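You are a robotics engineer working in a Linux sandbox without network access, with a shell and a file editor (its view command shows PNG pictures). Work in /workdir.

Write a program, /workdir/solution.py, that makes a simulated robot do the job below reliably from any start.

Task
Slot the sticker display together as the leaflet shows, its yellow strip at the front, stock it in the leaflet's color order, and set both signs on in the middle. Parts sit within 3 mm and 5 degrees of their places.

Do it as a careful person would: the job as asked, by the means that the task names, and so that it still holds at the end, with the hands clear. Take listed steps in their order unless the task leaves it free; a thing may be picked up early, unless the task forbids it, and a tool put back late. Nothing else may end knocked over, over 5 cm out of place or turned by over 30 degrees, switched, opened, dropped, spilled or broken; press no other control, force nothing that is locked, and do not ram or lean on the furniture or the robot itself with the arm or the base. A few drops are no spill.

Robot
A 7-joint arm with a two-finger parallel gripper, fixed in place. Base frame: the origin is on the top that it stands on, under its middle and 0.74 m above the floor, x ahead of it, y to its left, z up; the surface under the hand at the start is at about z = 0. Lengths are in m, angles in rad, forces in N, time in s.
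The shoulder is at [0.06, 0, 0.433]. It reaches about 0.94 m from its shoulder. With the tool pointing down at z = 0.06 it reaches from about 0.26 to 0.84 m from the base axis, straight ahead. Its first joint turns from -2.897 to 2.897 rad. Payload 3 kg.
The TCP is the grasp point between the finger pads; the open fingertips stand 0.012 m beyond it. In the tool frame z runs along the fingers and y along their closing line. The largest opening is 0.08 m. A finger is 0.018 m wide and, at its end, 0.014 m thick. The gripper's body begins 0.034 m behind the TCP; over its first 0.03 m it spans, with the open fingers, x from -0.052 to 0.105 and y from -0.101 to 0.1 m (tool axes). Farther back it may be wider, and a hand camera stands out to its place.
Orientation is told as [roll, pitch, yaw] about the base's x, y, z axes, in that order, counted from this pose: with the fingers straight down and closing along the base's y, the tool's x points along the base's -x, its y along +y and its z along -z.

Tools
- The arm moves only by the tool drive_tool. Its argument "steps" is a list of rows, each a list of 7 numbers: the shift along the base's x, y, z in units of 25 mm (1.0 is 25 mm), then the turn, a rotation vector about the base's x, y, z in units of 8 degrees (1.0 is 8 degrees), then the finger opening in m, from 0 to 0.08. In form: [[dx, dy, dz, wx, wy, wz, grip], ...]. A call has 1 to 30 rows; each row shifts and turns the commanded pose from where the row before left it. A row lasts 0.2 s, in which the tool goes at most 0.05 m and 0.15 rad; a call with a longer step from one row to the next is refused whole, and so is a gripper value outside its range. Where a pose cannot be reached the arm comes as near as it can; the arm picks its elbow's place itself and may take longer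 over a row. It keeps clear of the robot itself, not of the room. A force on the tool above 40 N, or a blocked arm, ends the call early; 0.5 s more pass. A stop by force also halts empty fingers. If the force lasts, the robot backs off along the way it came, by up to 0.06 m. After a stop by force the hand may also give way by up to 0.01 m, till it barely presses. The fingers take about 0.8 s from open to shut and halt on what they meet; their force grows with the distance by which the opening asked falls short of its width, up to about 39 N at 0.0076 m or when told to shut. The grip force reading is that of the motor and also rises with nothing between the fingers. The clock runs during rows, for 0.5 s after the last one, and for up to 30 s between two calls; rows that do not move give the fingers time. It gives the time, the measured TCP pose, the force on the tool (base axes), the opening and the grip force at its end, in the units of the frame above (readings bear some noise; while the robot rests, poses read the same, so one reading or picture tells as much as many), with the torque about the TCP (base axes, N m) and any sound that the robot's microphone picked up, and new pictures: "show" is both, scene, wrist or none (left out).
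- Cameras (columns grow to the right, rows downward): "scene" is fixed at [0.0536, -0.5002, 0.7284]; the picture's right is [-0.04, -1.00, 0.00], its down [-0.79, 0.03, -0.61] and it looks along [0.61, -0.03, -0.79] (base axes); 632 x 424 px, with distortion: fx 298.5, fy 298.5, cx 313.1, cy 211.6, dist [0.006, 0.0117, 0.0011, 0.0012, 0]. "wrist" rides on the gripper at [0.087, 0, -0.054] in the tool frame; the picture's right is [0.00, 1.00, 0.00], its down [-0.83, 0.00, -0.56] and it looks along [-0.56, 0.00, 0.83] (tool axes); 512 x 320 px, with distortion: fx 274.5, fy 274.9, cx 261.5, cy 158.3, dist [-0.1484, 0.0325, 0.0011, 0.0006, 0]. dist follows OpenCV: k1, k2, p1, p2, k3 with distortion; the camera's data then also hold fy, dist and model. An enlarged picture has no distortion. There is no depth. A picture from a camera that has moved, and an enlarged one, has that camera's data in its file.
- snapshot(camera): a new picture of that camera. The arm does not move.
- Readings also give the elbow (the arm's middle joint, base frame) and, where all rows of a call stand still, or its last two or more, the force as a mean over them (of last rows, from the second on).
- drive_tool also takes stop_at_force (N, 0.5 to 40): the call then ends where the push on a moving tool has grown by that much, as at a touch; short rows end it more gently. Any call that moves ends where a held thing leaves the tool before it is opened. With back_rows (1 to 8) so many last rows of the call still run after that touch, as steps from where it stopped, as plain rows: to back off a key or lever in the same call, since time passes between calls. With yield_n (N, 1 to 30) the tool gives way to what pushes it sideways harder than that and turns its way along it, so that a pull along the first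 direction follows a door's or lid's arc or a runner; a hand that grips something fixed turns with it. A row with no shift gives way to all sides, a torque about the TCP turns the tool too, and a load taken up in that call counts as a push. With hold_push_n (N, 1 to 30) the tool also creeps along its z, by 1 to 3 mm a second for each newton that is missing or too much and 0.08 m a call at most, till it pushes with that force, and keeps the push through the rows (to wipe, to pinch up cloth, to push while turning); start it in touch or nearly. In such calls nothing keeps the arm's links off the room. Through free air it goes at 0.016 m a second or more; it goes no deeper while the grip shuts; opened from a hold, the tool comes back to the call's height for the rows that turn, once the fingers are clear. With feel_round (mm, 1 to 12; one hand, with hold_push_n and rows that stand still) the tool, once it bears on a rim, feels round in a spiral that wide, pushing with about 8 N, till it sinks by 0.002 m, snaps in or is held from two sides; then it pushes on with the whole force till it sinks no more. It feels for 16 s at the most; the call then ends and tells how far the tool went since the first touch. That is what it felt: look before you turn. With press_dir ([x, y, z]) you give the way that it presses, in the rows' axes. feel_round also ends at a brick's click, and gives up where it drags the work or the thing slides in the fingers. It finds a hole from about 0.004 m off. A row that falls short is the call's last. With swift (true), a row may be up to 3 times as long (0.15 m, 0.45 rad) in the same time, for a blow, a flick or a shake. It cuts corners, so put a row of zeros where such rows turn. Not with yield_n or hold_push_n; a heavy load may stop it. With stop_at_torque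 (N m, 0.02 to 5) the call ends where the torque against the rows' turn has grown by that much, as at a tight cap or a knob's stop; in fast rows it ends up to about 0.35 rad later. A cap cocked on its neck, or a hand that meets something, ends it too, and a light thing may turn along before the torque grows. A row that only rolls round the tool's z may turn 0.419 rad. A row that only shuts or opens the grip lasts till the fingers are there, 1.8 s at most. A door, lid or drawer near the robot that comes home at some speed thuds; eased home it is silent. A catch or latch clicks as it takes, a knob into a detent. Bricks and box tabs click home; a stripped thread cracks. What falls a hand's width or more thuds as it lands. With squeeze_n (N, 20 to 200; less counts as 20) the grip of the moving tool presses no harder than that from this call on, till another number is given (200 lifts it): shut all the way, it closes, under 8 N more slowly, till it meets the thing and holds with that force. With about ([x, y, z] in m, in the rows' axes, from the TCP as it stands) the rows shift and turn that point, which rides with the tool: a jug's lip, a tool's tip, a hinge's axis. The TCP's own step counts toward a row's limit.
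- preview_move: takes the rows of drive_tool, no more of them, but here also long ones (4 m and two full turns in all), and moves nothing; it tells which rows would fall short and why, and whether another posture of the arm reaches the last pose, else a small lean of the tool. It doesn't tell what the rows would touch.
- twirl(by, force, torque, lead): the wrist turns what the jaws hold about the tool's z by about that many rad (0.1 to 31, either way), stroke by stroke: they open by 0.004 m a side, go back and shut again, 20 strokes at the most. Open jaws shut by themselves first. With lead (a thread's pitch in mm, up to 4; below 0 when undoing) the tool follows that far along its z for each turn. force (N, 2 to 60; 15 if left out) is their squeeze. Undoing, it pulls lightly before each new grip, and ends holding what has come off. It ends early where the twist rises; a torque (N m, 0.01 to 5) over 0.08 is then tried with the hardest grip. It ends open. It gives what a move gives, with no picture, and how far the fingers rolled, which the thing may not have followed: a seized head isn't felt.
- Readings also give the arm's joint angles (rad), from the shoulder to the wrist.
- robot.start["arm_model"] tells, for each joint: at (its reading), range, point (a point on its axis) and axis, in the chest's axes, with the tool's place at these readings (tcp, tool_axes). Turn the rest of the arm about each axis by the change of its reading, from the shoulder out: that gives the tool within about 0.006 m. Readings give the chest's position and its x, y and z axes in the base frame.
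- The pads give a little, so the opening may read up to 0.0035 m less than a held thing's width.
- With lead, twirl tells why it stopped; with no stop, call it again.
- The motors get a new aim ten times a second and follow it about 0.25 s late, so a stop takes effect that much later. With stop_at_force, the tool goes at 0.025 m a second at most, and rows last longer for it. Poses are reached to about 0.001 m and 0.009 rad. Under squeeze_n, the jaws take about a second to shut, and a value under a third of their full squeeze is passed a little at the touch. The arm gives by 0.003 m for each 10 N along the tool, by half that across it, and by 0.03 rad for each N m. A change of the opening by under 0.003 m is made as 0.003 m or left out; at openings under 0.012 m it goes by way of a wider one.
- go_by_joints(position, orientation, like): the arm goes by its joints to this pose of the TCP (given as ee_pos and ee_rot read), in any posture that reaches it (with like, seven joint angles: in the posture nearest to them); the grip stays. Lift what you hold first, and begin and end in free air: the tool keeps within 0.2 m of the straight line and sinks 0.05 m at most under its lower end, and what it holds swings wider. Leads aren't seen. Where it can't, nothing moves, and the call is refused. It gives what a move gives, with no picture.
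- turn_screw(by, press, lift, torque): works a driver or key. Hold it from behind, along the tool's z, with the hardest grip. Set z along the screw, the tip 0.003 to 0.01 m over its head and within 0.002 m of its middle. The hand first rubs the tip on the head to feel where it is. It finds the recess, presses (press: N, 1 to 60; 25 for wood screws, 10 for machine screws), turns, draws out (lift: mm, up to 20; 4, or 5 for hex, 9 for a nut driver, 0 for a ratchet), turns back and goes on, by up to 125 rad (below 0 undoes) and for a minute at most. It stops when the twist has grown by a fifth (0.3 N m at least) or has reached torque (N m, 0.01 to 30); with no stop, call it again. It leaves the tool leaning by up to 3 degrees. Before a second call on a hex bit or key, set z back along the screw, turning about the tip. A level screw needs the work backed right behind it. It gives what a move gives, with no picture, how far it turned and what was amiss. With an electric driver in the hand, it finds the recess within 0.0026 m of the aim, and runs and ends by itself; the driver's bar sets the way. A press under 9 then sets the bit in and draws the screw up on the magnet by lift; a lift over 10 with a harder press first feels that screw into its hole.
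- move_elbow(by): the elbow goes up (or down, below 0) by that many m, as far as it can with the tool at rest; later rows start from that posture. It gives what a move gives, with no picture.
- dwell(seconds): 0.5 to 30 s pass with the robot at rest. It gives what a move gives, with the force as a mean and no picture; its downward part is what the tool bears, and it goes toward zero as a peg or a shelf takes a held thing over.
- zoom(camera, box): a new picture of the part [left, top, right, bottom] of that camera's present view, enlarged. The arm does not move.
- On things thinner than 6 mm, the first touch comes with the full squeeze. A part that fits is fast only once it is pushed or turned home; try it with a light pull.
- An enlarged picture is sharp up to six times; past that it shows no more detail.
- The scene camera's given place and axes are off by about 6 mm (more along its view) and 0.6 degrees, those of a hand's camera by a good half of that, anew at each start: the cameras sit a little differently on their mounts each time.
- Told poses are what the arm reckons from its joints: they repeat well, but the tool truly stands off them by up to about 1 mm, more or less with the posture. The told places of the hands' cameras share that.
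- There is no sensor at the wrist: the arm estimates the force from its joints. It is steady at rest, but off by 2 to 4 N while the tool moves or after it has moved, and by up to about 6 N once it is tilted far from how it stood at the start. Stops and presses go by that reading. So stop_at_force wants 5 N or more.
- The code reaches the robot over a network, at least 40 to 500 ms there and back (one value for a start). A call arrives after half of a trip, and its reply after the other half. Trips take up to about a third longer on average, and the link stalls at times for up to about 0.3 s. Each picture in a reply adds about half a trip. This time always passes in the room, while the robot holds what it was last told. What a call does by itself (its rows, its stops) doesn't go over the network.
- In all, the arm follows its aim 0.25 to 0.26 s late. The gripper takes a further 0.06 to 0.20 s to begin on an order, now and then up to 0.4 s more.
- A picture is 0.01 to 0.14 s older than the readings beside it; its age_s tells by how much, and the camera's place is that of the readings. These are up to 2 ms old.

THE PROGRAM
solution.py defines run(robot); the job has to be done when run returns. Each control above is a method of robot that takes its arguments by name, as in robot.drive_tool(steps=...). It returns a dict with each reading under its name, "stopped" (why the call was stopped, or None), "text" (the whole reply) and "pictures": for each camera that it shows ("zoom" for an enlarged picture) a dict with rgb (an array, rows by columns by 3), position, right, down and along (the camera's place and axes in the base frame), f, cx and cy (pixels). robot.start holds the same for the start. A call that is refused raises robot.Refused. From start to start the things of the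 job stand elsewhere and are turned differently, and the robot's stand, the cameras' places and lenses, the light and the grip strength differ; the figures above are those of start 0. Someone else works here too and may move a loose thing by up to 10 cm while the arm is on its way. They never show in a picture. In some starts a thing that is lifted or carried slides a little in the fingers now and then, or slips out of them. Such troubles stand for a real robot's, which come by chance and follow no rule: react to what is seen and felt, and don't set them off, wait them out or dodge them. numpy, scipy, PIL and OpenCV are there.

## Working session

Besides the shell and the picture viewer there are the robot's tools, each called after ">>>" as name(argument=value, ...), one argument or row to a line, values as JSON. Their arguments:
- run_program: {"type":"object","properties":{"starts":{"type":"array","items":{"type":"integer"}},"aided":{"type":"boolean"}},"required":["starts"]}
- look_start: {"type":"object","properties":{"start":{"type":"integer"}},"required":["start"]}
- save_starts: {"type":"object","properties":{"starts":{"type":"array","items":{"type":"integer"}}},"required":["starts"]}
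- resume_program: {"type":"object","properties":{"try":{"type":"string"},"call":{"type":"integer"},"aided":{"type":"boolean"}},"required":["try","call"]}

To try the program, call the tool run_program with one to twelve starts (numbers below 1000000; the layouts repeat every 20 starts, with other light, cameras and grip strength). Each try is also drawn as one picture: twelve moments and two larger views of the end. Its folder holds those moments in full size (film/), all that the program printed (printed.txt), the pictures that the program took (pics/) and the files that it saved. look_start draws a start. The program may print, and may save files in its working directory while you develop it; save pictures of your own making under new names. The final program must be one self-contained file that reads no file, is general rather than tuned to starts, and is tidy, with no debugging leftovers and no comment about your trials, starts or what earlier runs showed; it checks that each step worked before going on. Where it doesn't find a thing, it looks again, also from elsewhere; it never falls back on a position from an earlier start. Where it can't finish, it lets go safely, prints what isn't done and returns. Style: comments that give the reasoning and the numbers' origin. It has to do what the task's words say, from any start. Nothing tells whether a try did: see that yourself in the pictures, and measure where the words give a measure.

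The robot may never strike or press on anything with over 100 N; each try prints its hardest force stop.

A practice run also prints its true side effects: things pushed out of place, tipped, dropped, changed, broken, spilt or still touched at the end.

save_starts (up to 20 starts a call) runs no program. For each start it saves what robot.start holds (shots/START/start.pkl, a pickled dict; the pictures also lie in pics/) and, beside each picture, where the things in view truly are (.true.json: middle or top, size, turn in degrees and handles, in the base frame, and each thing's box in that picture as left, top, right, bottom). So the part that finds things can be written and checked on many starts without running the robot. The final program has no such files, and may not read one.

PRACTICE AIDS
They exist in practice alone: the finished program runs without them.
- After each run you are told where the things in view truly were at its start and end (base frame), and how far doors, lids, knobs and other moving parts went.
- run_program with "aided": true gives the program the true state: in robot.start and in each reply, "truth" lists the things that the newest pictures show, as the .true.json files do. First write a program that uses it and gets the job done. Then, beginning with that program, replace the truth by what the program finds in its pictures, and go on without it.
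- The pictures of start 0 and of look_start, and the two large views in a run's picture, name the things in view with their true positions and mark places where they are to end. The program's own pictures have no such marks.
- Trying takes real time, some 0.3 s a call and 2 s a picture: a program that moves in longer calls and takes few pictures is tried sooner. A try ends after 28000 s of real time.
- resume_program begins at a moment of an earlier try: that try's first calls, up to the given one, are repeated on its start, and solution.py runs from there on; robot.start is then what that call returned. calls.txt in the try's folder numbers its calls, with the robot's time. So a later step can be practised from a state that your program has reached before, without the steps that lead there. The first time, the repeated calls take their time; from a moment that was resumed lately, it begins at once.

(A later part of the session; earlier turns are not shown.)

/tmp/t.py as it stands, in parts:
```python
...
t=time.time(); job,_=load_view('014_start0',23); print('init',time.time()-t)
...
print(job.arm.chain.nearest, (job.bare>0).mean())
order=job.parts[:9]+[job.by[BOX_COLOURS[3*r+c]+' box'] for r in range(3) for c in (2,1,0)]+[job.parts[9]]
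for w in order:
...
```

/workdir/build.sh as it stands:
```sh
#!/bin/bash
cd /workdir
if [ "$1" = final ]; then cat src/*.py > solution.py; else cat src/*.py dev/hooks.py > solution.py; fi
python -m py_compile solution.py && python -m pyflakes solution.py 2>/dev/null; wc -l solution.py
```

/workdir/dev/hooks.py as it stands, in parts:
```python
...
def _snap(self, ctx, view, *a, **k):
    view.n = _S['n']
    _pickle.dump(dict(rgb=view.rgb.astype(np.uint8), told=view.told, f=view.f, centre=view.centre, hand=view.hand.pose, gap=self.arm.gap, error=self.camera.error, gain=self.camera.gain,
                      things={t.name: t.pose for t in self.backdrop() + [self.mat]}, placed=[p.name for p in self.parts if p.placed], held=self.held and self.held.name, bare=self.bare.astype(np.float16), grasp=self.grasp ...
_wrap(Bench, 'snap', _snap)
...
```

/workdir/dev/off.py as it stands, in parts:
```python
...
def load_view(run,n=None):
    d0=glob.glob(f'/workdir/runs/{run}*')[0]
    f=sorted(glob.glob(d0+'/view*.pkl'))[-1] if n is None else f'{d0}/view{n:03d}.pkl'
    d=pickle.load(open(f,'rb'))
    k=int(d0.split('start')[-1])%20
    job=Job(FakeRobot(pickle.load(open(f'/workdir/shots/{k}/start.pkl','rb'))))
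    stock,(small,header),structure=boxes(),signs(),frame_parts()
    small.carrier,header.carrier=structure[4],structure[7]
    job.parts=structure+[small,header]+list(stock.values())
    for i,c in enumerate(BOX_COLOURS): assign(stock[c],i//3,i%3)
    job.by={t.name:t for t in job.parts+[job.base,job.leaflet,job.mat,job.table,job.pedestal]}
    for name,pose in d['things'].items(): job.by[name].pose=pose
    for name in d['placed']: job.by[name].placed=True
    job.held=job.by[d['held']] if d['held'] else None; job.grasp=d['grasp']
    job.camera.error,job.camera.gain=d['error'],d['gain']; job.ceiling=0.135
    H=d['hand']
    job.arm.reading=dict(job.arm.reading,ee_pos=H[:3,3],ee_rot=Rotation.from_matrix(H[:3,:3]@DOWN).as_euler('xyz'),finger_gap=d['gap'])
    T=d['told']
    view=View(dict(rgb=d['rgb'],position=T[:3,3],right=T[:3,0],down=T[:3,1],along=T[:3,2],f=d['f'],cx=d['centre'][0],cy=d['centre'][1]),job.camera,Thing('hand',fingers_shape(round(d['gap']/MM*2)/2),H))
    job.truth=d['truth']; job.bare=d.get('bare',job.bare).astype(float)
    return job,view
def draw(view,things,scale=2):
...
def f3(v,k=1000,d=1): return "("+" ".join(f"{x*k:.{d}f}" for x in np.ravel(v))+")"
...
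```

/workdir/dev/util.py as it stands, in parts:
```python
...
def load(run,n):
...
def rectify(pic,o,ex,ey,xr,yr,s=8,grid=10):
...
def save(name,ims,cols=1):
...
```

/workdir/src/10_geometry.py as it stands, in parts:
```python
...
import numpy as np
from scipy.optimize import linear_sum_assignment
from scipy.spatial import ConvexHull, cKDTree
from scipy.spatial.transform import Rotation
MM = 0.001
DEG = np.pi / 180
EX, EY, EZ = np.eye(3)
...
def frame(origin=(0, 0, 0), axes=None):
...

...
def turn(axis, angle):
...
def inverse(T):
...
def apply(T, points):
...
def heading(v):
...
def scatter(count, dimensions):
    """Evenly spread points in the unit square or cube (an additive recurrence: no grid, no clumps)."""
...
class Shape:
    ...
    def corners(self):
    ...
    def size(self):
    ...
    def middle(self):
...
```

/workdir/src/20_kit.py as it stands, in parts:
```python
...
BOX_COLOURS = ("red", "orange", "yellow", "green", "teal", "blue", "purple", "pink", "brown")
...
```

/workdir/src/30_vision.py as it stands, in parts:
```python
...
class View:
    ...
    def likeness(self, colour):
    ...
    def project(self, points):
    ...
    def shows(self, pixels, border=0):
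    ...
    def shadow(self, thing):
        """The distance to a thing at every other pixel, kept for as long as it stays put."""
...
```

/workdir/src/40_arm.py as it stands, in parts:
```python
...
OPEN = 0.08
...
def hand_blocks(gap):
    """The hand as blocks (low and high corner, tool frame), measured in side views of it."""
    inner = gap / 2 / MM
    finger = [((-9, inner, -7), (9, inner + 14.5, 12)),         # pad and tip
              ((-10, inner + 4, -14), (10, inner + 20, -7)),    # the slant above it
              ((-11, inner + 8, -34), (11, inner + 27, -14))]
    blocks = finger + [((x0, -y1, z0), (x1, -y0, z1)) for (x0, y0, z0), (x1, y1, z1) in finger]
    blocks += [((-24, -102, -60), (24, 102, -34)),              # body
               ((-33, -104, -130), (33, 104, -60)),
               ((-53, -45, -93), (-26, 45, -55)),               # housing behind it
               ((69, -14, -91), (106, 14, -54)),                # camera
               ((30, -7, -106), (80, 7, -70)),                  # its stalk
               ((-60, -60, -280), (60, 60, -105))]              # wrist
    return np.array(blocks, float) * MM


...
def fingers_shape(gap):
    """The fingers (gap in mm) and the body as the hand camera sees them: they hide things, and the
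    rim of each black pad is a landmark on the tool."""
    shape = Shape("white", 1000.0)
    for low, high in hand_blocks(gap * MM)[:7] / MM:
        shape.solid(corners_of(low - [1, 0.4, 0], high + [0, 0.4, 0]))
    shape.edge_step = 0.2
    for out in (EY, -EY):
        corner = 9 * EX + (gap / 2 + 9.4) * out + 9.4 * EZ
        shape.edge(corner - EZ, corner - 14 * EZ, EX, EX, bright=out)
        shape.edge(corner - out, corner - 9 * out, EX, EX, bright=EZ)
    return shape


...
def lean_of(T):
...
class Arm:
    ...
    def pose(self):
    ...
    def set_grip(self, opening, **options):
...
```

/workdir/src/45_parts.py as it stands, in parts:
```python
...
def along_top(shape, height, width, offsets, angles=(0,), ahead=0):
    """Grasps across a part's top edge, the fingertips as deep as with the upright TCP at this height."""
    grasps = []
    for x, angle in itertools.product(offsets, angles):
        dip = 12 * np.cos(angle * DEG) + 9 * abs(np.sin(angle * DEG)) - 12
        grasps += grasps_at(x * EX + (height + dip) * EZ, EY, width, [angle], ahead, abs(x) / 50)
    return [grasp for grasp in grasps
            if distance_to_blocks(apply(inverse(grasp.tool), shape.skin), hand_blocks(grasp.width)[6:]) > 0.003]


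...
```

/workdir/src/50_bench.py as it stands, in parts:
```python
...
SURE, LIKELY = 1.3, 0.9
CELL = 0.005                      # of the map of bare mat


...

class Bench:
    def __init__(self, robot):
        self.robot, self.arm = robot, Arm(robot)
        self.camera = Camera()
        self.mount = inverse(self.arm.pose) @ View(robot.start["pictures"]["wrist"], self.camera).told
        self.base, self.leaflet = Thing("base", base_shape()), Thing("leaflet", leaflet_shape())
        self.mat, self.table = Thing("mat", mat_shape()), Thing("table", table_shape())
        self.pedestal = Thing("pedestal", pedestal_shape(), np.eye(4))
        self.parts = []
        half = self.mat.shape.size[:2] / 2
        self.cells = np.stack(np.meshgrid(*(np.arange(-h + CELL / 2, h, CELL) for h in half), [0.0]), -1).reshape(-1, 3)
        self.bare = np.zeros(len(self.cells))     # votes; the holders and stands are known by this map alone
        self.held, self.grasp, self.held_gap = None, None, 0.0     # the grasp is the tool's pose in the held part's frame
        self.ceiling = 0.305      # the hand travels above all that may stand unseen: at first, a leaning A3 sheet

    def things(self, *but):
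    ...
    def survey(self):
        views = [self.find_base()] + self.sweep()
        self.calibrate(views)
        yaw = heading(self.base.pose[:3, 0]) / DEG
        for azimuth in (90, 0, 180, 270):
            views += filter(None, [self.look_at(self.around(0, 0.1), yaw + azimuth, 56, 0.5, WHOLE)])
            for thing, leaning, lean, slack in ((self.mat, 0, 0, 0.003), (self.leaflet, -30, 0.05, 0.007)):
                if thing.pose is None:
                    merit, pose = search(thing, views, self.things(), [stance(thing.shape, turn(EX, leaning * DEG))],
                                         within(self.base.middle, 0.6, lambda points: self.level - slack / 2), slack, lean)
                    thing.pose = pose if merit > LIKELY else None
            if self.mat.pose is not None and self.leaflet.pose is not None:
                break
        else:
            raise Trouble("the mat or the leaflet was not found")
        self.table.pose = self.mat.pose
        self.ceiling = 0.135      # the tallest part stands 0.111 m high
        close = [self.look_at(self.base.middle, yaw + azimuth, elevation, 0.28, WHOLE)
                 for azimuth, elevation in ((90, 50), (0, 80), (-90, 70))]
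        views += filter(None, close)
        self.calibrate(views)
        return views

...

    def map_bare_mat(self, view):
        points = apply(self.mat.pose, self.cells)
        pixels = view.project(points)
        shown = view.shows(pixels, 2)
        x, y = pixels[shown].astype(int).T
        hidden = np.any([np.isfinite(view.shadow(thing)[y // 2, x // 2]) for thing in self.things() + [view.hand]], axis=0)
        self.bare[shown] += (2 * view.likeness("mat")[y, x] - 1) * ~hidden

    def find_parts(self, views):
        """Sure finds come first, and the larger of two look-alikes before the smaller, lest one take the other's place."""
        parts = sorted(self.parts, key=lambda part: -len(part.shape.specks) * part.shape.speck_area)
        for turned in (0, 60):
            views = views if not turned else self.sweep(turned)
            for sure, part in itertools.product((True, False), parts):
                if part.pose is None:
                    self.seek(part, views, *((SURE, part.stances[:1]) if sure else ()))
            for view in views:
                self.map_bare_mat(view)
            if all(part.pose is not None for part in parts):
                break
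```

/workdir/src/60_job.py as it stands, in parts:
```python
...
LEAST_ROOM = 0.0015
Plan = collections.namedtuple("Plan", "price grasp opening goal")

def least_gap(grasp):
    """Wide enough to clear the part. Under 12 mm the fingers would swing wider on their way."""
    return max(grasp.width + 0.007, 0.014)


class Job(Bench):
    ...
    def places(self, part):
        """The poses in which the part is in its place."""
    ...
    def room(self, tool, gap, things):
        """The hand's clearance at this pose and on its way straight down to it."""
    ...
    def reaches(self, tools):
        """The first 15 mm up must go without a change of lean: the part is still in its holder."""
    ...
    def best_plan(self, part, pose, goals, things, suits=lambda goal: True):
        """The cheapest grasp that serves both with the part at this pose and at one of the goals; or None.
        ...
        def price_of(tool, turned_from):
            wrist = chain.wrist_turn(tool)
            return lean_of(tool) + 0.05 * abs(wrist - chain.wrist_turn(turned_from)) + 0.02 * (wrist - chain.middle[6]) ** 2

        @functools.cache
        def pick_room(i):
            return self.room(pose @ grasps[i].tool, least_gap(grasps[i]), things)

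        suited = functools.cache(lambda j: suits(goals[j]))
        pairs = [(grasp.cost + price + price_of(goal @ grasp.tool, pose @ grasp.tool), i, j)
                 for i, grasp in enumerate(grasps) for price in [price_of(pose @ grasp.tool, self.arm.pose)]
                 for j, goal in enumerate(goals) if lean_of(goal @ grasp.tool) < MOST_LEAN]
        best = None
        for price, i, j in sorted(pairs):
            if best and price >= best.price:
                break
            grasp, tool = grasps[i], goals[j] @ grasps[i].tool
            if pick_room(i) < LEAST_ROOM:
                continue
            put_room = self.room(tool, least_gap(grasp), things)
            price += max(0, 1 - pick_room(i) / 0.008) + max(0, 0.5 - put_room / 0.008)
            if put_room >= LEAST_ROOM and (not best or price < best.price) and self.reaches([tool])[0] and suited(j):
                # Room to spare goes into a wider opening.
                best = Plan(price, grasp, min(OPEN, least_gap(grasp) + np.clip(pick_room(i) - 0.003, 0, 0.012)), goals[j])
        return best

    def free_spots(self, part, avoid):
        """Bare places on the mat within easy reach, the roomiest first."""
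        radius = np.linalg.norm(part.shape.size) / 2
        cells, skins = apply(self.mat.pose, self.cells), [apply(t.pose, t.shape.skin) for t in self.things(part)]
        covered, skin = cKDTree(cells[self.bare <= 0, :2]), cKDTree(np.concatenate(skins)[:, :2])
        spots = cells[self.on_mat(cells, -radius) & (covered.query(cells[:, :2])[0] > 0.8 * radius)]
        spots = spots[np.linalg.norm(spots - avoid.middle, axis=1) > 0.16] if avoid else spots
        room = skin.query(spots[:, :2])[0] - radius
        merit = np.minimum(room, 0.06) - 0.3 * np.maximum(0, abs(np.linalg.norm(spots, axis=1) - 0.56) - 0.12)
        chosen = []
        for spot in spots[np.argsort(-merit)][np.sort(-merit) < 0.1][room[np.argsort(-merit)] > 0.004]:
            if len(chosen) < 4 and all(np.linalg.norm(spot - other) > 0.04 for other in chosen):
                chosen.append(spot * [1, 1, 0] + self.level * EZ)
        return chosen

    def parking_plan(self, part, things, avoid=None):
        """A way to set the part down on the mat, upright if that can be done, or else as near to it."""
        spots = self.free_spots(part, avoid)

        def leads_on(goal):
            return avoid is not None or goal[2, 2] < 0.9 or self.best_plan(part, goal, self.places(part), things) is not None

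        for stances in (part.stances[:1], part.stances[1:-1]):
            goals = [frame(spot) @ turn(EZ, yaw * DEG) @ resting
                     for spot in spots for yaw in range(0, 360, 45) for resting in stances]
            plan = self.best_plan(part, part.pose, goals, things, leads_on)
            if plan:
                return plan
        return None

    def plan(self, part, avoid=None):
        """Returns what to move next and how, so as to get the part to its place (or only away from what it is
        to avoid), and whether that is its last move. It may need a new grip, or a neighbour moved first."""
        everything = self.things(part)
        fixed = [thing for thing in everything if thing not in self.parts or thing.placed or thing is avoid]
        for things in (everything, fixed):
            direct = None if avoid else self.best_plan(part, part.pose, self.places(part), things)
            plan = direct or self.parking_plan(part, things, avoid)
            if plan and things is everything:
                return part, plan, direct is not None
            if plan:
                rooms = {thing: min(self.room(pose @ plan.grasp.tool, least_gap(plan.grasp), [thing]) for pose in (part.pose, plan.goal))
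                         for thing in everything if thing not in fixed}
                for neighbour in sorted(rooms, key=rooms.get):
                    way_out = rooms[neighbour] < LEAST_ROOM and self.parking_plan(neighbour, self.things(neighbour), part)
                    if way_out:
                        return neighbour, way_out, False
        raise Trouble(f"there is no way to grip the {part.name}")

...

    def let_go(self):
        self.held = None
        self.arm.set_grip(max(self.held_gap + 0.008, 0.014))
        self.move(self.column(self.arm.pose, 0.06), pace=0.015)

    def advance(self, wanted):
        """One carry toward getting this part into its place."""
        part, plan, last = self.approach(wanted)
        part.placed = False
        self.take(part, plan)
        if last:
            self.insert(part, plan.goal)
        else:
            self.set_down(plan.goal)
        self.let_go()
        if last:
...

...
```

```bash
cd /workdir; sed -i 's/^order=job.parts/pickle.dump(({t.name:t.pose for t in job.things()},job.bare),open("\/tmp\/s0.pkl","wb"))\norder=job.parts/' /tmp/t.py; python /tmp/t.py >/dev/null 2>&1; cat > /tmp/t3.py <<'E'
exec(open('/workdir/dev/off.py').read().split("if __name__")[0])
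job,_=load_view('014_start0',23)
poses,job.bare=pickle.load(open('/tmp/s0.pkl','rb'))
for n,p in poses.items(): job.by[n].pose=p
p=job.by['low step']; print(len(p.grasps))
for g in p.grasps[:18]:
    tool=p.pose@g.tool
    print(f3(g.tool[:3,3]),int(lean_of(tool)/DEG),job.reaches([tool]),round(job.room(tool,least_gap(g),job.things(p))*1000,1),[(t.name,round(job.room(tool,least_gap(g),[t])*1000,1)) for t in job.things(p) if job.room(tool,least_gap(g),[t])<.003])
E
python /tmp/t3.py
```

```text
118
(0.0 0.0 24.0) 40 [ True] -2.8 [('pedestal', np.float64(-2.8)), ('base', np.float64(-2.8)), ('leaflet', np.float64(-2.8)), ('high step', np.float64(-2.8)), ('left side', np.float64(-2.8)), ('right side', np.float64(-2.8)), ('front rail', np.float64(-2.8)), ('middle rail', np.float64(-2.8)), ('rear rail', np.float64(-2.8)), ('back panel', np.float64(-2.8)), ('small sign', np.float64(-2.8)), ('header sign', np.float64(-2.8)), ('red box', np.float64(-2.8)), ('orange box', np.float64(-2.8)), ('yellow box', np.float64(-2.8)), ('green box', np.float64(-2.8)), ('teal box', np.float64(-2.8)), ('blue box', np.float64(-2.8)), ('purple box', np.float64(-2.8)), ('pink box', np.float64(-2.8)), ('brown box', np.float64(-2.8))]
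(0.0 0.0 24.0) 40 [ True] 0.0 [('high step', np.float64(0.0)), ('right side', np.float64(0.0)), ('back panel', np.float64(0.0))]
(0.0 0.0 23.9) 30 [ True] 0.0 [('high step', np.float64(0.0)), ('right side', np.float64(0.0)), ('back panel', np.float64(0.0))]
(0.0 0.0 23.9) 30 [ True] 0.0 [('high step', np.float64(0.0)), ('back panel', np.float64(0.0))]
(0.0 0.0 23.4) 20 [ True] 0.0 [('high step', np.float64(0.0)), ('right side', np.float64(1.3)), ('back panel', np.float64(1.0))]
(0.0 0.0 23.4) 20 [ True] 0.0 [('high step', np.float64(0.0)), ('back panel', np.float64(1.0))]
(0.0 0.0 22.4) 10 [ True] 0.0 [('high step', np.float64(0.0))]
(0.0 0.0 22.4) 10 [ True] 0.0 [('high step', np.float64(0.0))]
(0.0 0.0 21.0) 0 [ True] 0.0 [('high step', np.float64(0.0))]
(0.0 0.0 21.0) 0 [ True] 0.0 [('high step', np.float64(0.0))]
(0.0 0.0 22.4) 9 [ True] 0.0 [('high step', np.float64(0.0))]
(0.0 0.0 22.4) 9 [ True] 0.0 [('high step', np.float64(0.0))]
(0.0 0.0 23.4) 19 [ True] 0.0 [('high step', np.float64(0.0)), ('back panel', np.float64(0.8))]
(0.0 0.0 23.4) 19 [ True] 0.0 [('high step', np.float64(0.0)), ('back panel', np.float64(0.8))]
(0.0 0.0 23.9) 29 [ True] 0.0 [('high step', np.float64(0.0)), ('back panel', np.float64(0.0))]
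(0.0 0.0 23.9) 29 [ True] 0.0 [('high step', np.float64(0.0)), ('back panel', np.float64(0.0))]
(0.0 0.0 24.0) 39 [ True] 0.0 [('high step', np.float64(0.0)), ('back panel', np.float64(0.0))]
(0.0 0.0 24.0) 39 [ True] -2.5 [('pedestal', np.float64(-2.5)), ('base', np.float64(-2.5)), ('leaflet', np.float64(-2.5)), ('high step', np.float64(-2.5)), ('left side', np.float64(-2.5)), ('right side', np.float64(-2.5)), ('front rail', np.float64(-2.5)), ('middle rail', np.float64(-2.5)), ('rear rail', np.float64(-2.5)), ('back panel', np.float64(-2.5)), ('small sign', np.float64(-2.5)), ('header sign', np.float64(-2.5)), ('red box', np.float64(-2.5)), ('orange box', np.float64(-2.5)), ('yellow box', np.float64(-2.5)), ('green box', np.float64(-2.5)), ('teal box', np.float64(-2.5)), ('blue box', np.float64(-2.5)), ('purple box', np.float64(-2.5)), ('pink box', np.float64(-2.5)), ('brown box', np.float64(-2.5))]
```

```bash
cd /workdir; cat > /tmp/t3.py <<'E'
exec(open('/workdir/dev/off.py').read().split("if __name__")[0])
from util import rectify
ims=[]
for n in (17,21):
    job,v=load_view('014_start0',n); job2,_=load_view('014_start0'); job.camera.error=job2.camera.error
    C=v.pose; H=v.hand.pose
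    pic=dict(position=C[:3,3],right=C[:3,0],down=C[:3,1],along=C[:3,2],f=v.f,cx=v.centre[0],cy=v.centre[1],rgb=v.rgb.astype(np.uint8))
    for x in (9,-9):
        ims.append(rectify(pic,apply(H,(x*MM,0.04,0)),H[:3,1],-H[:3,2],(-10,50),(-20,45),s=7,grid=5))
save('a',ims,4)
E
python /tmp/t3.py; ls runs/004_start2/pics runs/006_start2/pics | tr '\n' ' '
```

```text
runs/004_start2/pics: 000_scene.json 000_scene.png 000_wrist.json 000_wrist.png 002_wrist.json 002_wrist.png 004_zoom.json 004_zoom.png 005_zoom.json 005_zoom.png 006_zoom.json 006_zoom.png 007_zoom.json 007_zoom.png 008_zoom.json 008_zoom.png 009_zoom.json 009_zoom.png 010_zoom.json 010_zoom.png 011_zoom.json 011_zoom.png 012_zoom.json 012_zoom.png 013_zoom.json 013_zoom.png 014_zoom.json 014_zoom.png 015_zoom.json 015_zoom.png 018_wrist.json 018_wrist.png 019_zoom.json 019_zoom.png 020_zoom.json 020_zoom.png 021_zoom.json 021_zoom.png 022_zoom.json 022_zoom.png 023_zoom.json 023_zoom.png 024_zoom.json 024_zoom.png 028_wrist.json 028_wrist.png 029_zoom.json 029_zoom.png 031_zoom.json 031_zoom.png 032_zoom.json 032_zoom.png 036_wrist.json 036_wrist.png 037_zoom.json 037_zoom.png 038_zoom.json 038_zoom.png 039_zoom.json 039_zoom.png 043_wrist.json 043_wrist.png 044_zoom.json 044_zoom.png 045_zoom.json 045_zoom.png 046_zoom.json 046_zoom.png 050_wrist.json 050_wrist.png 051_zoom.json 051_zoom.png 052_zoom.json 052_zoom.png 054_zoom.json 054_zoom.png  runs/006_start2/pics: 000_scene.json 000_scene.png 000_wrist.json 000_wrist.png 021_zoom.json 021_zoom.png 026_zoom.json 026_zoom.png 027_zoom.json 027_zoom.png 033_zoom.json 033_zoom.png 038_zoom.json 038_zoom.png 046_zoom.json 046_zoom.png 052_zoom.json 052_zoom.png 053_zoom.json 053_zoom.png 058_zoom.json 058_zoom.png 063_zoom.json 063_zoom.png 064_zoom.json 064_zoom.png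 
```

View /workdir/v/a.png

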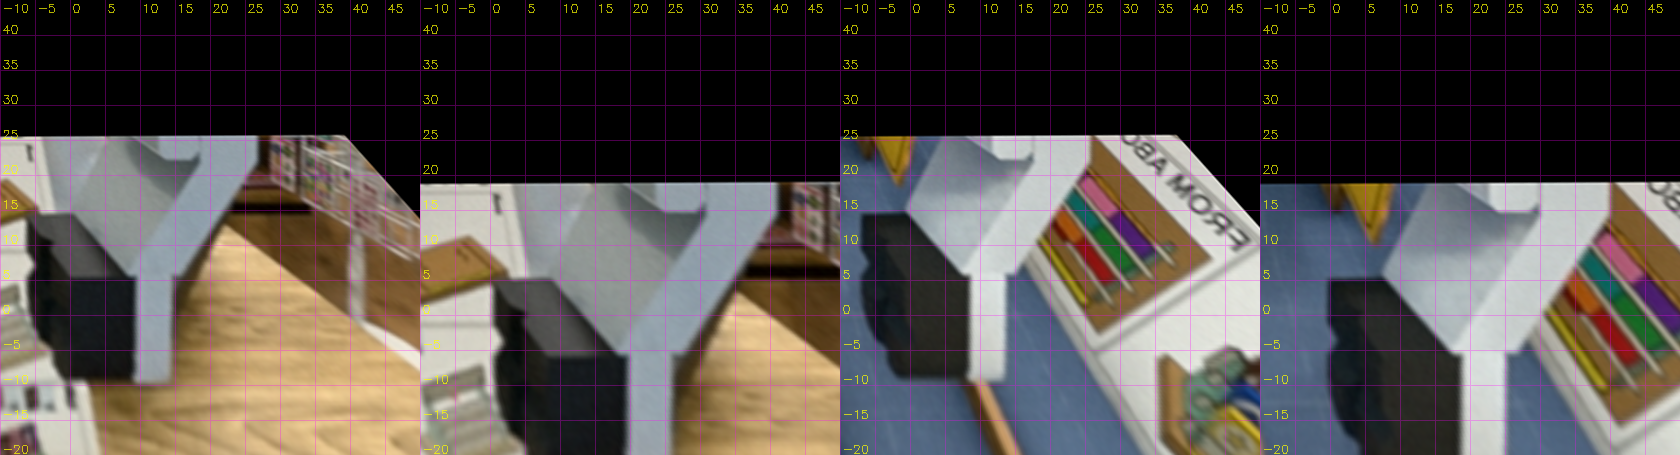

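```bash
cd /workdir; python - <<'E'
p='src/40_arm.py'; s=open(p).read()
i=s.index("    finger = [(("); j=s.index("    blocks = finger +")
s=s[:i]+'''    finger = [((-9, inner, -6), (9, inner + 14.5, 12)),         # pad and tip
              ((-10, inner + 6, -11), (10, inner + 18.5, -6)),  # the slant above it
              ((-10, inner + 8, -16), (10, inner + 22.5, -11)),
              ((-11, inner + 8, -34), (11, inner + 26.5, -16))]
'''+s[j:]
s=s.replace("hand_blocks(gap * MM)[:7]","hand_blocks(gap * MM)[:9]")
open(p,'w').write(s)
p='src/45_parts.py'; s=open(p).read()
s=s.replace("hand_blocks(grasp.width)[6:]","hand_blocks(grasp.width)[8:]")
open(p,'w').write(s)

p='src/50_bench.py'; s=open(p).read()
s=s.replace('''        half = self.mat.shape.size[:2] / 2
        self.cells = np.stack(np.meshgrid(*(np.arange(-h + CELL / 2, h, CELL) for h in half), [0.0]), -1).reshape(-1, 3)
        self.bare = np.zeros(len(self.cells))     # votes; the holders and stands are known by this map alone
''','''        self.bare = BareMat(self.mat)
''')
i=s.index("    def map_bare_mat"); j=s.index("    def find_parts")
s=s[:i]+s[j:]
s=s.replace("self.map_bare_mat(view)","self.bare.add(view, self.things())")
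s=s.replace('''CELL = 0.005                      # of the map of bare mat
''','')
s=s.replace('''class Bench:''','''class BareMat:
    """A map of where the mat has been seen bare. The kit's holders and stands are known by this alone."""
    CELL = 0.005

    def __init__(self, mat):
        self.mat = mat
        self.corner = mat.shape.corners[0, :2] + self.CELL / 2
        self.votes = np.zeros(np.round(mat.shape.size[:2] / self.CELL).astype(int))

    def points(self, cells):
        return apply(self.mat.pose, np.c_[self.corner + self.CELL * cells, np.zeros(len(cells))])

    def cells(self, points):
        cells = np.round((apply(inverse(self.mat.pose), points)[..., :2] - self.corner) / self.CELL).astype(int)
        return tuple(np.moveaxis(np.clip(cells, 0, np.array(self.votes.shape) - 1), -1, 0))

    def add(self, view, things):
        cells = np.argwhere(np.isfinite(self.votes))
        pixels = view.project(self.points(cells))
        shown = view.shows(pixels, 2)
        x, y = pixels[shown].astype(int).T
        hidden = np.any([np.isfinite(view.shadow(thing)[y // 2, x // 2]) for thing in things + [view.hand]], axis=0)
        self.votes[tuple(cells[shown].T)] += (2 * view.likeness("mat")[y, x] - 1) * ~hidden

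    def free_poses(self, shape, stances, things, appeal):
        """For each stance and every 30 degrees, two poses on bare mat: by their room and the appeal of their spots."""
        free = self.votes > 0
        free[[0, -1]] = free[:, [0, -1]] = False
        for thing in things:
            free[self.cells(apply(thing.pose, thing.shape.skin))] = False
        distance = distance_transform_edt(free) * self.CELL
        spots = self.points(2 * np.argwhere(free[::2, ::2]))
        poses = []
        for resting, yaw in itertools.product(stances, range(0, 360, 30)):
            turned = self.mat.pose @ turn(EZ, yaw * DEG) @ resting
            footprint = apply(turned, np.r_[shape.corners, shape.corners[0] + shape.size * scatter(30, 3)]) - self.mat.pose[:3, 3]
            room = distance[self.cells(spots[:, None] + footprint)].min(1)
            merit = np.where(room > 0.009, np.minimum(room, 0.04) + appeal(spots), -np.inf)
            for _ in range(2):
                if np.isfinite(merit.max(initial=-np.inf)):
                    spot = spots[merit.argmax()]
                    poses.append(frame(spot - self.mat.pose[:3, 3]) @ turned)
                    merit[np.linalg.norm(spots - spot, axis=1) < 0.08] = -np.inf
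        return poses


class Bench:''')
s=s.replace('''        self.table.pose = self.mat.pose
''','''        self.mat.pose = self.table.pose = frame([*self.mat.pose[:2, 3], self.level]) @ turn(EZ, heading(self.mat.pose[:3, 0]))
''')
open(p,'w').write(s)

p='src/60_job.py'; s=open(p).read()
s=s.replace("self.map_bare_mat(view)","self.bare.add(view, self.things())")
i=s.index("    def free_spots"); j=s.index("    def plan(")
s=s[:i]+'''    def parking_plan(self, part, things, avoid=None):
        """A way to set the part down on the mat, upright if that can be done, or else on its side."""
        def appeal(spots):      # easy reach, and out of the way
            far = np.maximum(0, abs(np.linalg.norm(spots, axis=1) - 0.56) - 0.1)
            near = np.maximum(0, 0.2 - np.linalg.norm(spots - avoid.middle, axis=1)) if avoid else 0
            return -0.2 * far - 0.5 * near

        def leads_on(goal):
            if avoid:
                return np.linalg.norm((goal - avoid.pose)[:2, 3]) > 0.09
            return goal[2, 2] < 0.9 or self.best_plan(part, goal, self.places(part), things) is not None

        for stances in (part.stances[:1], part.stances[1:-1] if part.pose[2, 2] < 0.9 else []):
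            goals = self.bare.free_poses(part.shape, stances, self.things(part), appeal)
            plan = goals and self.best_plan(part, part.pose, goals, things, leads_on)
            if plan:
                return plan
        return None

'''+s[j:]
open(p,'w').write(s)
p='dev/hooks.py'; s=open(p).read()
s=s.replace("bare=self.bare.astype","bare=self.bare.votes.astype"); open(p,'w').write(s)
p='dev/off.py'; s=open(p).read()
s=s.replace("job.bare=d.get('bare',job.bare).astype(float)","job.bare.votes=d.get('bare',job.bare.votes).astype(float)")
s=s.replace("def f3(","""def dry_run(job,verbose=True):
    order=job.parts[:9]+[job.by[BOX_COLOURS[3*r+c]+' box'] for r in range(3) for c in (2,1,0)]+[job.parts[9]]
    for w in order:
        for k in range(6):
            if w.placed: break
            t=time.time()
            try: part,plan,last=job.plan(w)
            except Trouble as e:
                print('   FAIL',e,'r %.2f'%np.linalg.norm(w.middle[:2]),f3(apply(inverse(job.base.pose),w.middle),d=0),'t %.1f'%(time.time()-t)); w.pose=job.places(w)[0]; w.placed=True; break
            l=lean_of(part.pose@plan.grasp.tool)/DEG
            if verbose or not last or l>1 or plan.price>1: print('  ',w.name,'|',part.name if part is not w else '','' if last else 'PARK '+f3(apply(inverse(job.base.pose),plan.goal[:3,3]),d=0),f3(plan.grasp.tool[:3,3],d=0),'w %.0f'%(plan.grasp.width*1000),'lean %.0f %.0f'%(l,lean_of(plan.goal@plan.grasp.tool)/DEG),'price %.2f open %.0f t %.1f'%(plan.price,plan.opening*1000,time.time()-t))
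            part.pose=plan.goal; part.placed=last
        else: print('   LOOP',w.name)
def f3(""")
open(p,'w').write(s)
E
sed -i 's/^from scipy.optimize/from scipy.ndimage import distance_transform_edt\nfrom scipy.optimize/; s/ConvexHull, cKDTree/ConvexHull/' src/10_geometry.py; ./build.sh
cat > /tmp/t.py <<'E'
exec(open('/workdir/dev/off.py').read().split("if __name__")[0])
job,_=load_view('014_start0',23)
views=[]
for n in (3,7,9,11,13,15,17,19,21,23):
    v=load_view('014_start0',n)[1]; v.camera=job.camera; views.append(v)
job2,_=load_view('014_start0')
job.camera.error=job2.camera.error; job.base.pose=job2.base.pose
poses,_=pickle.load(open('/tmp/s0.pkl','rb'))
for n,p in poses.items(): job.by[n].pose=p
job.mat.pose = frame([*job.mat.pose[:2, 3], job.level]) @ turn(EZ, heading(job.mat.pose[:3, 0]))
for v in views: job.bare.add(v,job.things())
dry_run(job)
E
python /tmp/t.py
```

```text
1684 solution.py
   low step | high step PARK (178 37 -18) (0 0 45) w 24 lean 0 0 price 0.29 open 35 t 2.0
   low step |   (0 0 21) w 24 lean 0 0 price 0.15 open 36 t 0.1
   high step |   (0 0 45) w 24 lean 0 0 price 0.18 open 37 t 0.1
   left side |   (22 0 76) w 6 lean 0 0 price 0.09 open 19 t 0.0
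   right side |   (22 0 76) w 6 lean 0 0 price 0.09 open 22 t 0.0
   FAIL there is no way to grip the front rail r 0.55 (-250 -65 -7) t 49.0
   FAIL there is no way to grip the middle rail r 0.61 (-251 -120 -7) t 53.4
   rear rail |   (12 0 24) w 5 lean 0 0 price 0.15 open 23 t 0.1
   back panel |   (-12 0 42) w 5 lean 0 0 price 0.15 open 26 t 0.1
   small sign |   (0 0 35) w 36 lean 0 0 price 0.71 open 46 t 0.4
   yellow box |   (0 0 63) w 46 lean 15 15 price 0.91 open 62 t 0.2
   orange box |   (0 0 63) w 17 lean 0 0 price 0.41 open 36 t 0.8
   red box |   (0 0 63) w 17 lean 0 0 price 0.44 open 36 t 0.5
   blue box |   (0 0 63) w 46 lean 0 0 price 0.30 open 60 t 0.3
   teal box |   (-22 0 63) w 17 lean 0 0 price 0.42 open 36 t 0.1
   green box |   (0 0 63) w 17 lean 0 0 price 0.36 open 36 t 0.4
   brown box |   (0 0 63) w 17 lean 0 0 price 0.28 open 36 t 0.3
   pink box |   (0 0 63) w 17 lean 0 0 price 0.30 open 30 t 0.2
   purple box |   (0 0 63) w 17 lean 0 0 price 0.29 open 36 t 0.2
   header sign |   (0 0 76) w 3 lean 0 0 price 0.08 open 26 t 0.1
```

```bash
cd /workdir; python - <<'E'
p='src/60_job.py'; s=open(p).read()
s=s.replace('''def least_gap(grasp):
    """Wide enough to clear the part. Under 12 mm the fingers would swing wider on their way."""
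    return max(grasp.width + 0.007, 0.014)''','''def least_gap(grasp):
    """Wide enough to clear the part. Under 12 mm the fingers would swing wider on their way."""
    return max(grasp.width + 0.006, 0.0122)''')
s=s.replace('''    def let_go(self):
        self.held = None
        self.arm.set_grip(max(self.held_gap + 0.008, 0.014))''','''    def let_go(self, gap):
        self.held = None
        self.arm.set_grip(gap)''').replace("self.let_go()","self.let_go(least_gap(plan.grasp))")
s=s.replace('''        def leads_on(goal):
            if avoid:
                return np.linalg.norm((goal - avoid.pose)[:2, 3]) > 0.09
            return goal[2, 2] < 0.9 or self.best_plan(part, goal, self.places(part), things) is not None
''','''        trials = iter(range(5))     # each look ahead takes about a second

        def leads_on(goal):
            if avoid:
                return np.linalg.norm((goal - avoid.pose)[:2, 3]) > 0.09
            return goal[2, 2] < 0.9 or next(trials, None) is not None and self.best_plan(part, goal, self.places(part), things)
''')
s=s.replace('''            if pick_room(i) < LEAST_ROOM:
                continue
''','''            if pick_room(i) < LEAST_ROOM or suited.get(j) is False:
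                continue
''')
s=s.replace("        suited = functools.cache(lambda j: suits(goals[j]))\n","")
s=s.replace("        best = None\n","        best, suited = None, {}\n")
s=s.replace('''self.reaches([tool])[0] and suited(j):
                # Room to spare goes into a wider opening.
                best = Plan(price, grasp, min(OPEN, least_gap(grasp) + np.clip(pick_room(i) - 0.003, 0, 0.012)), goals[j])
''','''self.reaches([tool])[0]:
                suited[j] = suited.get(j) or bool(suits(goals[j]))
                # Room to spare goes into a wider opening.
                opening = min(OPEN, least_gap(grasp) + np.clip(pick_room(i) - 0.002, 0, 0.012))
                best = Plan(price, grasp, opening, goals[j]) if suited[j] else best
''')
open(p,'w').write(s)
E
./build.sh; python /tmp/t.py | head -9
```

```text
1687 solution.py
   low step | high step PARK (178 37 -18) (0 0 45) w 24 lean 0 0 price 0.29 open 35 t 2.5
   low step |   (0 0 21) w 24 lean 0 0 price 0.15 open 36 t 0.1
   high step |   (0 0 45) w 24 lean 0 0 price 0.18 open 37 t 0.1
   left side |   (22 0 76) w 6 lean 0 0 price 0.09 open 18 t 0.0
   right side |   (22 0 76) w 6 lean 0 0 price 0.09 open 21 t 0.1
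   front rail |   (-12 0 24) w 5 lean 0 0 price 0.42 open 23 t 0.2
   middle rail |   (12 0 24) w 5 lean 0 0 price 0.42 open 22 t 0.2
   rear rail |   (12 0 24) w 5 lean 0 0 price 0.15 open 23 t 0.1
   back panel |   (-12 0 42) w 5 lean 0 0 price 0.15 open 24 t 0.1
```

>>> run_program(
  starts=[0,3,15],
)

```text
start 0: the program ran to its end; ended at 210 s after 79 calls; force stops 0; side effects: none; picture: runs/015_start0/film.png
truly, at the start (base frame, m): low step middle [0.301, -0.219, 0.021], turned -133.0 degrees; high step middle [0.262, -0.191, 0.033], turned 45.0 degrees; stepped side middle [0.38, -0.112, 0.06], turned 45.0 degrees; stepped side middle [0.426, -0.066, 0.06], turned 45.0 degrees; slotted rail middle [0.463, -0.393, 0.02], turned 45.0 degrees; slotted rail middle [0.424, -0.354, 0.02], turned 45.0 degrees; slotted rail middle [0.385, -0.315, 0.02], turned 45.0 degrees; back panel middle [0.346, -0.276, 0.032], turned 45.0 degrees; red sticker box middle [0.717, 0.03, 0.041], turned 77.0 degrees; orange sticker box middle [0.675, -0.158, 0.041], turned 10.0 degrees; yellow sticker box middle [0.878, 0.017, 0.041], turned -80.0 degrees; green sticker box middle [0.583, -0.278, 0.041], turned -61.0 degrees; teal sticker box middle [0.865, 0.087, 0.041], turned 26.0 degrees; blue sticker box middle [0.774, -0.063, 0.041], turned -106.0 degrees; purple sticker box middle [0.803, -0.107, 0.041], turned 30.0 degrees; pink sticker box middle [0.643, 0.208, 0.041], turned 85.0 degrees
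truly, at the end (base frame, m): low step middle [0.557, -0.132, 0.039], turned -135.0 degrees; high step middle [0.775, 0.07, 0.033], turned 105.0 degrees; stepped side middle [0.38, -0.112, 0.06], turned 45.0 degrees; stepped side middle [0.426, -0.066, 0.06], turned 45.0 degrees; slotted rail middle [0.463, -0.393, 0.02], turned 45.0 degrees; slotted rail middle [0.424, -0.354, 0.02], turned 45.0 degrees; slotted rail middle [0.385, -0.315, 0.02], turned 45.0 degrees; back panel middle [0.346, -0.276, 0.032], turned 45.0 degrees; red sticker box middle [0.717, 0.03, 0.041], turned 77.0 degrees; orange sticker box middle [0.675, -0.158, 0.041], turned 10.0 degrees; yellow sticker box middle [0.878, 0.017, 0.041], turned -80.0 degrees; green sticker box middle [0.583, -0.278, 0.041], turned -61.0 degrees; teal sticker box middle [0.865, 0.087, 0.041], turned 26.0 degrees; blue sticker box middle [0.774, -0.063, 0.041], turned -106.0 degrees; purple sticker box middle [0.803, -0.107, 0.041], turned 30.0 degrees; pink sticker box middle [0.643, 0.208, 0.041], turned 85.0 degrees
the low step was not found

start 3: the program ran to its end; ended at 312 s after 80 calls; force stops 0; side effects: none; picture: runs/015_start3/film.png
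truly, at the start (base frame, m): low step middle [0.293, -0.274, 0.021], turned 45.0 degrees; high step middle [0.303, -0.163, 0.033], turned 42.0 degrees; stepped side middle [0.38, -0.112, 0.06], turned 45.0 degrees; stepped side middle [0.426, -0.066, 0.06], turned 45.0 degrees; slotted rail middle [0.463, -0.393, 0.02], turned 45.0 degrees; slotted rail middle [0.424, -0.354, 0.02], turned 45.0 degrees; slotted rail middle [0.385, -0.315, 0.02], turned 45.0 degrees; back panel middle [0.346, -0.276, 0.032], turned 45.0 degrees; red sticker box middle [0.694, 0.064, 0.041], turned -32.0 degrees; orange sticker box middle [0.709, -0.136, 0.041], turned 142.0 degrees; yellow sticker box middle [0.702, -0.189, 0.041], turned 137.0 degrees; green sticker box middle [0.666, -0.222, 0.041], turned -14.0 degrees; teal sticker box middle [0.853, 0.076, 0.041], turned -142.0 degrees; blue sticker box middle [0.826, 0.129, 0.041], turned -34.0 degrees; purple sticker box middle [0.686, 0.238, 0.041], turned -97.0 degrees; pink sticker box middle [0.909, 0.038, 0.041], turned -151.0 degrees
truly, at the end (base frame, m): low step middle [0.293, -0.274, 0.021], turned 45.0 degrees; high step middle [0.303, -0.163, 0.033], turned 42.0 degrees; stepped side middle [0.38, -0.112, 0.06], turned 45.0 degrees; stepped side middle [0.426, -0.066, 0.06], turned 45.0 degrees; slotted rail middle [0.463, -0.393, 0.02], turned 45.0 degrees; slotted rail middle [0.424, -0.354, 0.02], turned 45.0 degrees; slotted rail middle [0.385, -0.315, 0.02], turned 45.0 degrees; back panel middle [0.346, -0.276, 0.032], turned 45.0 degrees; red sticker box middle [0.694, 0.064, 0.041], turned -32.0 degrees; orange sticker box middle [0.709, -0.136, 0.041], turned 142.0 degrees; yellow sticker box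 middle [0.702, -0.189, 0.041], turned 137.0 degrees; green sticker box middle [0.666, -0.222, 0.041], turned -14.0 degrees; teal sticker box middle [0.853, 0.076, 0.041], turned -142.0 degrees; blue sticker box middle [0.826, 0.129, 0.041], turned -34.0 degrees; purple sticker box middle [0.686, 0.238, 0.041], turned -97.0 degrees; pink sticker box middle [0.909, 0.038, 0.041], turned -151.0 degrees
the low step does not keep still

start 15: the program ran to its end; ended at 187 s after 72 calls; force stops 0; side effects: none; picture: runs/015_start15/film.png
truly, at the start (base frame, m): low step middle [0.269, 0.085, 0.021], turned 45.0 degrees; high step middle [0.226, 0.127, 0.033], turned 45.0 degrees; stepped side middle [0.345, 0.206, 0.06], turned 45.0 degrees; stepped side middle [0.391, 0.252, 0.06], turned 45.0 degrees; slotted rail middle [0.428, -0.074, 0.02], turned 45.0 degrees; slotted rail middle [0.389, -0.035, 0.02], turned 45.0 degrees; slotted rail middle [0.35, 0.003, 0.02], turned 45.0 degrees; back panel middle [0.311, 0.042, 0.032], turned 45.0 degrees; red sticker box middle [0.585, 0.355, 0.041], turned -14.0 degrees; orange sticker box middle [0.677, 0.148, 0.041], turned 97.0 degrees; yellow sticker box middle [0.675, 0.537, 0.041], turned -43.0 degrees; green sticker box middle [0.82, 0.281, 0.041], turned 57.0 degrees; teal sticker box middle [0.512, 0.42, 0.041], turned 32.0 degrees; blue sticker box middle [0.682, 0.247, 0.041], turned 155.0 degrees; purple sticker box middle [0.62, 0.121, 0.041], turned -40.0 degrees; pink sticker box middle [0.743, 0.416, 0.041], turned 148.0 degrees
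truly, at the end (base frame, m): low step middle [0.522, 0.186, 0.039], turned 45.0 degrees; high step middle [0.226, 0.127, 0.033], turned 45.0 degrees; stepped side middle [0.345, 0.206, 0.06], turned 45.0 degrees; stepped side middle [0.391, 0.252, 0.06], turned 45.0 degrees; slotted rail middle [0.428, -0.074, 0.02], turned 45.0 degrees; slotted rail middle [0.389, -0.035, 0.02], turned 45.0 degrees; slotted rail middle [0.35, 0.003, 0.02], turned 45.0 degrees; back panel middle [0.311, 0.042, 0.032], turned 45.0 degrees; red sticker box middle [0.585, 0.355, 0.041], turned -14.0 degrees; orange sticker box middle [0.677, 0.148, 0.041], turned 97.0 degrees; yellow sticker box middle [0.675, 0.537, 0.041], turned -43.0 degrees; green sticker box middle [0.82, 0.281, 0.041], turned 57.0 degrees; teal sticker box middle [0.512, 0.42, 0.041], turned 32.0 degrees; blue sticker box middle [0.682, 0.247, 0.041], turned 155.0 degrees; purple sticker box middle [0.62, 0.121, 0.041], turned -40.0 degrees; pink sticker box middle [0.743, 0.416, 0.041], turned 148.0 degrees
there is no way to grip the low step
```

```bash
cd /workdir; for s in 0 3 15; do echo == $s; cut -c1-150 runs/015_start$s/log.txt | head -40; done
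```

```text
== 0
[ 25   72s] LOW STEP real 184 cpu 22
[ 31   88s]   took high step (0 0 45) w 24 open 35 gap 23.4 lean 2 price 0.15 r 0.32
[ 33   93s]   held merit 1.46 (-0.3 -0.0 -0.3)(-0.2 0.1 0.0) gap 23.4
[ 34   98s]   lower h=0.1 off (-0.5 -0.6 0.1) (0.2 0.0 0.2) F (-1.5 -1.1 -0.5) stop
[ 34   98s]   parked at (298 -13 -18) up [0. 0. 1.]
[ 36  102s] LOW STEP real 296 cpu 27
[ 42  113s]   took low step (0 0 21) w 24 open 37 gap 23.4 lean 1 price 0.04 r 0.37
[ 44  116s]   held merit 1.15 (0.0 0.2 -0.7)(-0.1 0.5 0.1) gap 23.4
[ 44  116s]   display share 1.00 (-0.1 -0.1 0.1)(0.0 -0.0 -0.0)
[ 45  119s]   lower h=7.9 off (-0.4 -0.3 7.9) (0.0 -0.3 -0.3) F (-0.8 1.3 -1.4) stop
[ 46  120s]   lower h=8.4 off (-0.7 -0.3 8.4) (-0.1 0.2 0.1) F (-2.1 1.4 -1.4) stop
[ 47  122s]   lower h=-0.6 off (0.2 1.0 -0.6) (-0.1 0.2 0.1) F (-0.2 1.3 2.2) stop
[ 50  126s]   display share 0.98 (0.1 0.1 0.0)(-0.0 -0.0 -0.1)
[ 50  126s]   track low step False merit 1.02 (0.0 0.0 0.0)(0.0 0.0 0.0)
[ 50  126s]   LOST low step
[ 50  126s] LOW STEP real 385 cpu 28
[ 52  130s]   seek low step False False
[ 54  137s]   seek low step False False
[ 57  150s]   seek low step False False
[ 68  182s]   seek low step False False
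[ 79  210s]   seek low step False False
[ 79  210s] TROUBLE in find : the low step was not found
[ 79  210s] END real 626
== 3
[ 26   88s] LOW STEP real 222 cpu 31
[ 28   95s]   track rear rail False merit 0.84 (0.0 0.0 0.0)(0.0 0.0 0.0)
[ 28   95s]   LOST rear rail
[ 28   95s]   seek rear rail False False
[ 30  102s]   seek rear rail False False
[ 32  110s]   seek rear rail True (462.8 -393.1 19.7)
[ 34  115s]   track right side True merit 1.32 (1.5 -4.4 0.6)(-0.2 0.1 0.5)
[ 34  115s]   track rear rail False merit 0.90 (0.0 0.0 0.0)(0.0 0.0 0.0)
[ 34  115s]   LOST rear rail
[ 34  115s]   seek rear rail False False
[ 36  122s]   seek rear rail False False
[ 38  130s]   seek rear rail False False
[ 41  144s]   seek rear rail True (462.8 -392.8 20.8)
[ 44  159s]   track rear rail False merit 0.84 (0.0 0.0 0.0)(0.0 0.0 0.0)
[ 44  159s]   LOST rear rail
[ 44  159s]   track back panel True merit 1.47 (2.5 1.3 4.7)(1.7 -1.9 0.1)
[ 44  159s]   seek rear rail False False
[ 46  166s]   seek rear rail False False
[ 48  173s]   seek rear rail False False
[ 51  188s]   seek rear rail True (462.6 -392.7 20.3)
[ 54  203s]   track rear rail False merit 0.89 (0.0 0.0 0.0)(0.0 0.0 0.0)
[ 54  203s]   LOST rear rail
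[ 54  203s]   seek rear rail False False
[ 56  210s]   seek rear rail False False
[ 58  217s]   seek rear rail False False
[ 61  232s]   seek rear rail True (462.7 -392.8 20.3)
[ 64  246s]   track rear rail False merit 0.86 (0.0 0.0 0.0)(0.0 0.0 0.0)
[ 64  246s]   LOST rear rail
[ 64  246s]   seek rear rail False False
[ 66  254s]   seek rear rail False False
[ 68  261s]   seek rear rail True (462.7 -392.9 19.6)
[ 70  267s]   track rear rail False merit 0.86 (0.0 0.0 0.0)(0.0 0.0 0.0)
[ 70  267s]   LOST rear rail
[ 70  267s]   seek rear rail False False
[ 72  274s]   seek rear rail False False
[ 74  282s]   seek rear rail False False
[ 77  297s]   seek rear rail True (462.6 -392.8 20.0)
[ 80  312s]   track rear rail False merit 0.82 (0.0 0.0 0.0)(0.0 0.0 0.0)
[ 80  312s]   LOST rear rail
[ 80  312s]   seek rear rail False False
== 15
[ 24   64s] LOW STEP real 152 cpu 16
[ 30   78s]   took low step (30 0 21) w 24 open 35 gap 23.4 lean 3 price 0.75 r 0.31
[ 32   81s]   held merit 1.20 (-0.2 -0.1 -0.5)(0.0 0.3 -0.3) gap 23.4
[ 32   81s]   display share 1.00 (0.0 -0.0 0.1)(0.0 -0.0 -0.1)
[ 33   84s]   lower h=-0.4 off (-0.5 0.1 -0.5) (-0.0 -0.2 0.1) F (1.0 -1.4 0.4) stop
[ 36   88s]   display share 1.00 (-0.5 -0.1 0.0)(0.0 0.0 0.0)
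[ 36   88s]   track low step False merit 1.03 (0.0 0.0 0.0)(0.0 0.0 0.0)
[ 36   88s]   LOST low step
[ 36   88s] LOW STEP real 227 cpu 18
[ 38   90s]   seek low step False False
[ 40   98s]   seek low step False False
[ 43  111s]   seek low step False False
[ 54  142s]   seek low step False False
[ 64  162s]   seek low step True (310.5 46.8 19.0)
[ 66  171s]   track low step False merit 0.70 (0.0 0.0 0.0)(0.0 0.0 0.0)
[ 66  171s]   LOST low step
[ 66  171s]   seek low step False False
[ 68  175s]   seek low step False False
[ 70  181s]   seek low step False False
[ 72  187s]   seek low step True (313.3 47.7 21.2)
[ 72  187s] TROUBLE in plan : there is no way to grip the low step
[ 72  187s] END real 473
```

```bash
cd /workdir; cat > /tmp/t3.py <<'E'
exec(open('/workdir/dev/off.py').read().split("if __name__")[0])
ims=[]
for run,n in (('015_start3',28),('015_start3',44),('015_start0',44),('015_start0',50)):
    job,v=load_view(run,n); ims.append(draw(v,job.things(job.pedestal),2))
save('a',ims,2)
E
python /tmp/t3.py
```

```text
(no output)
```

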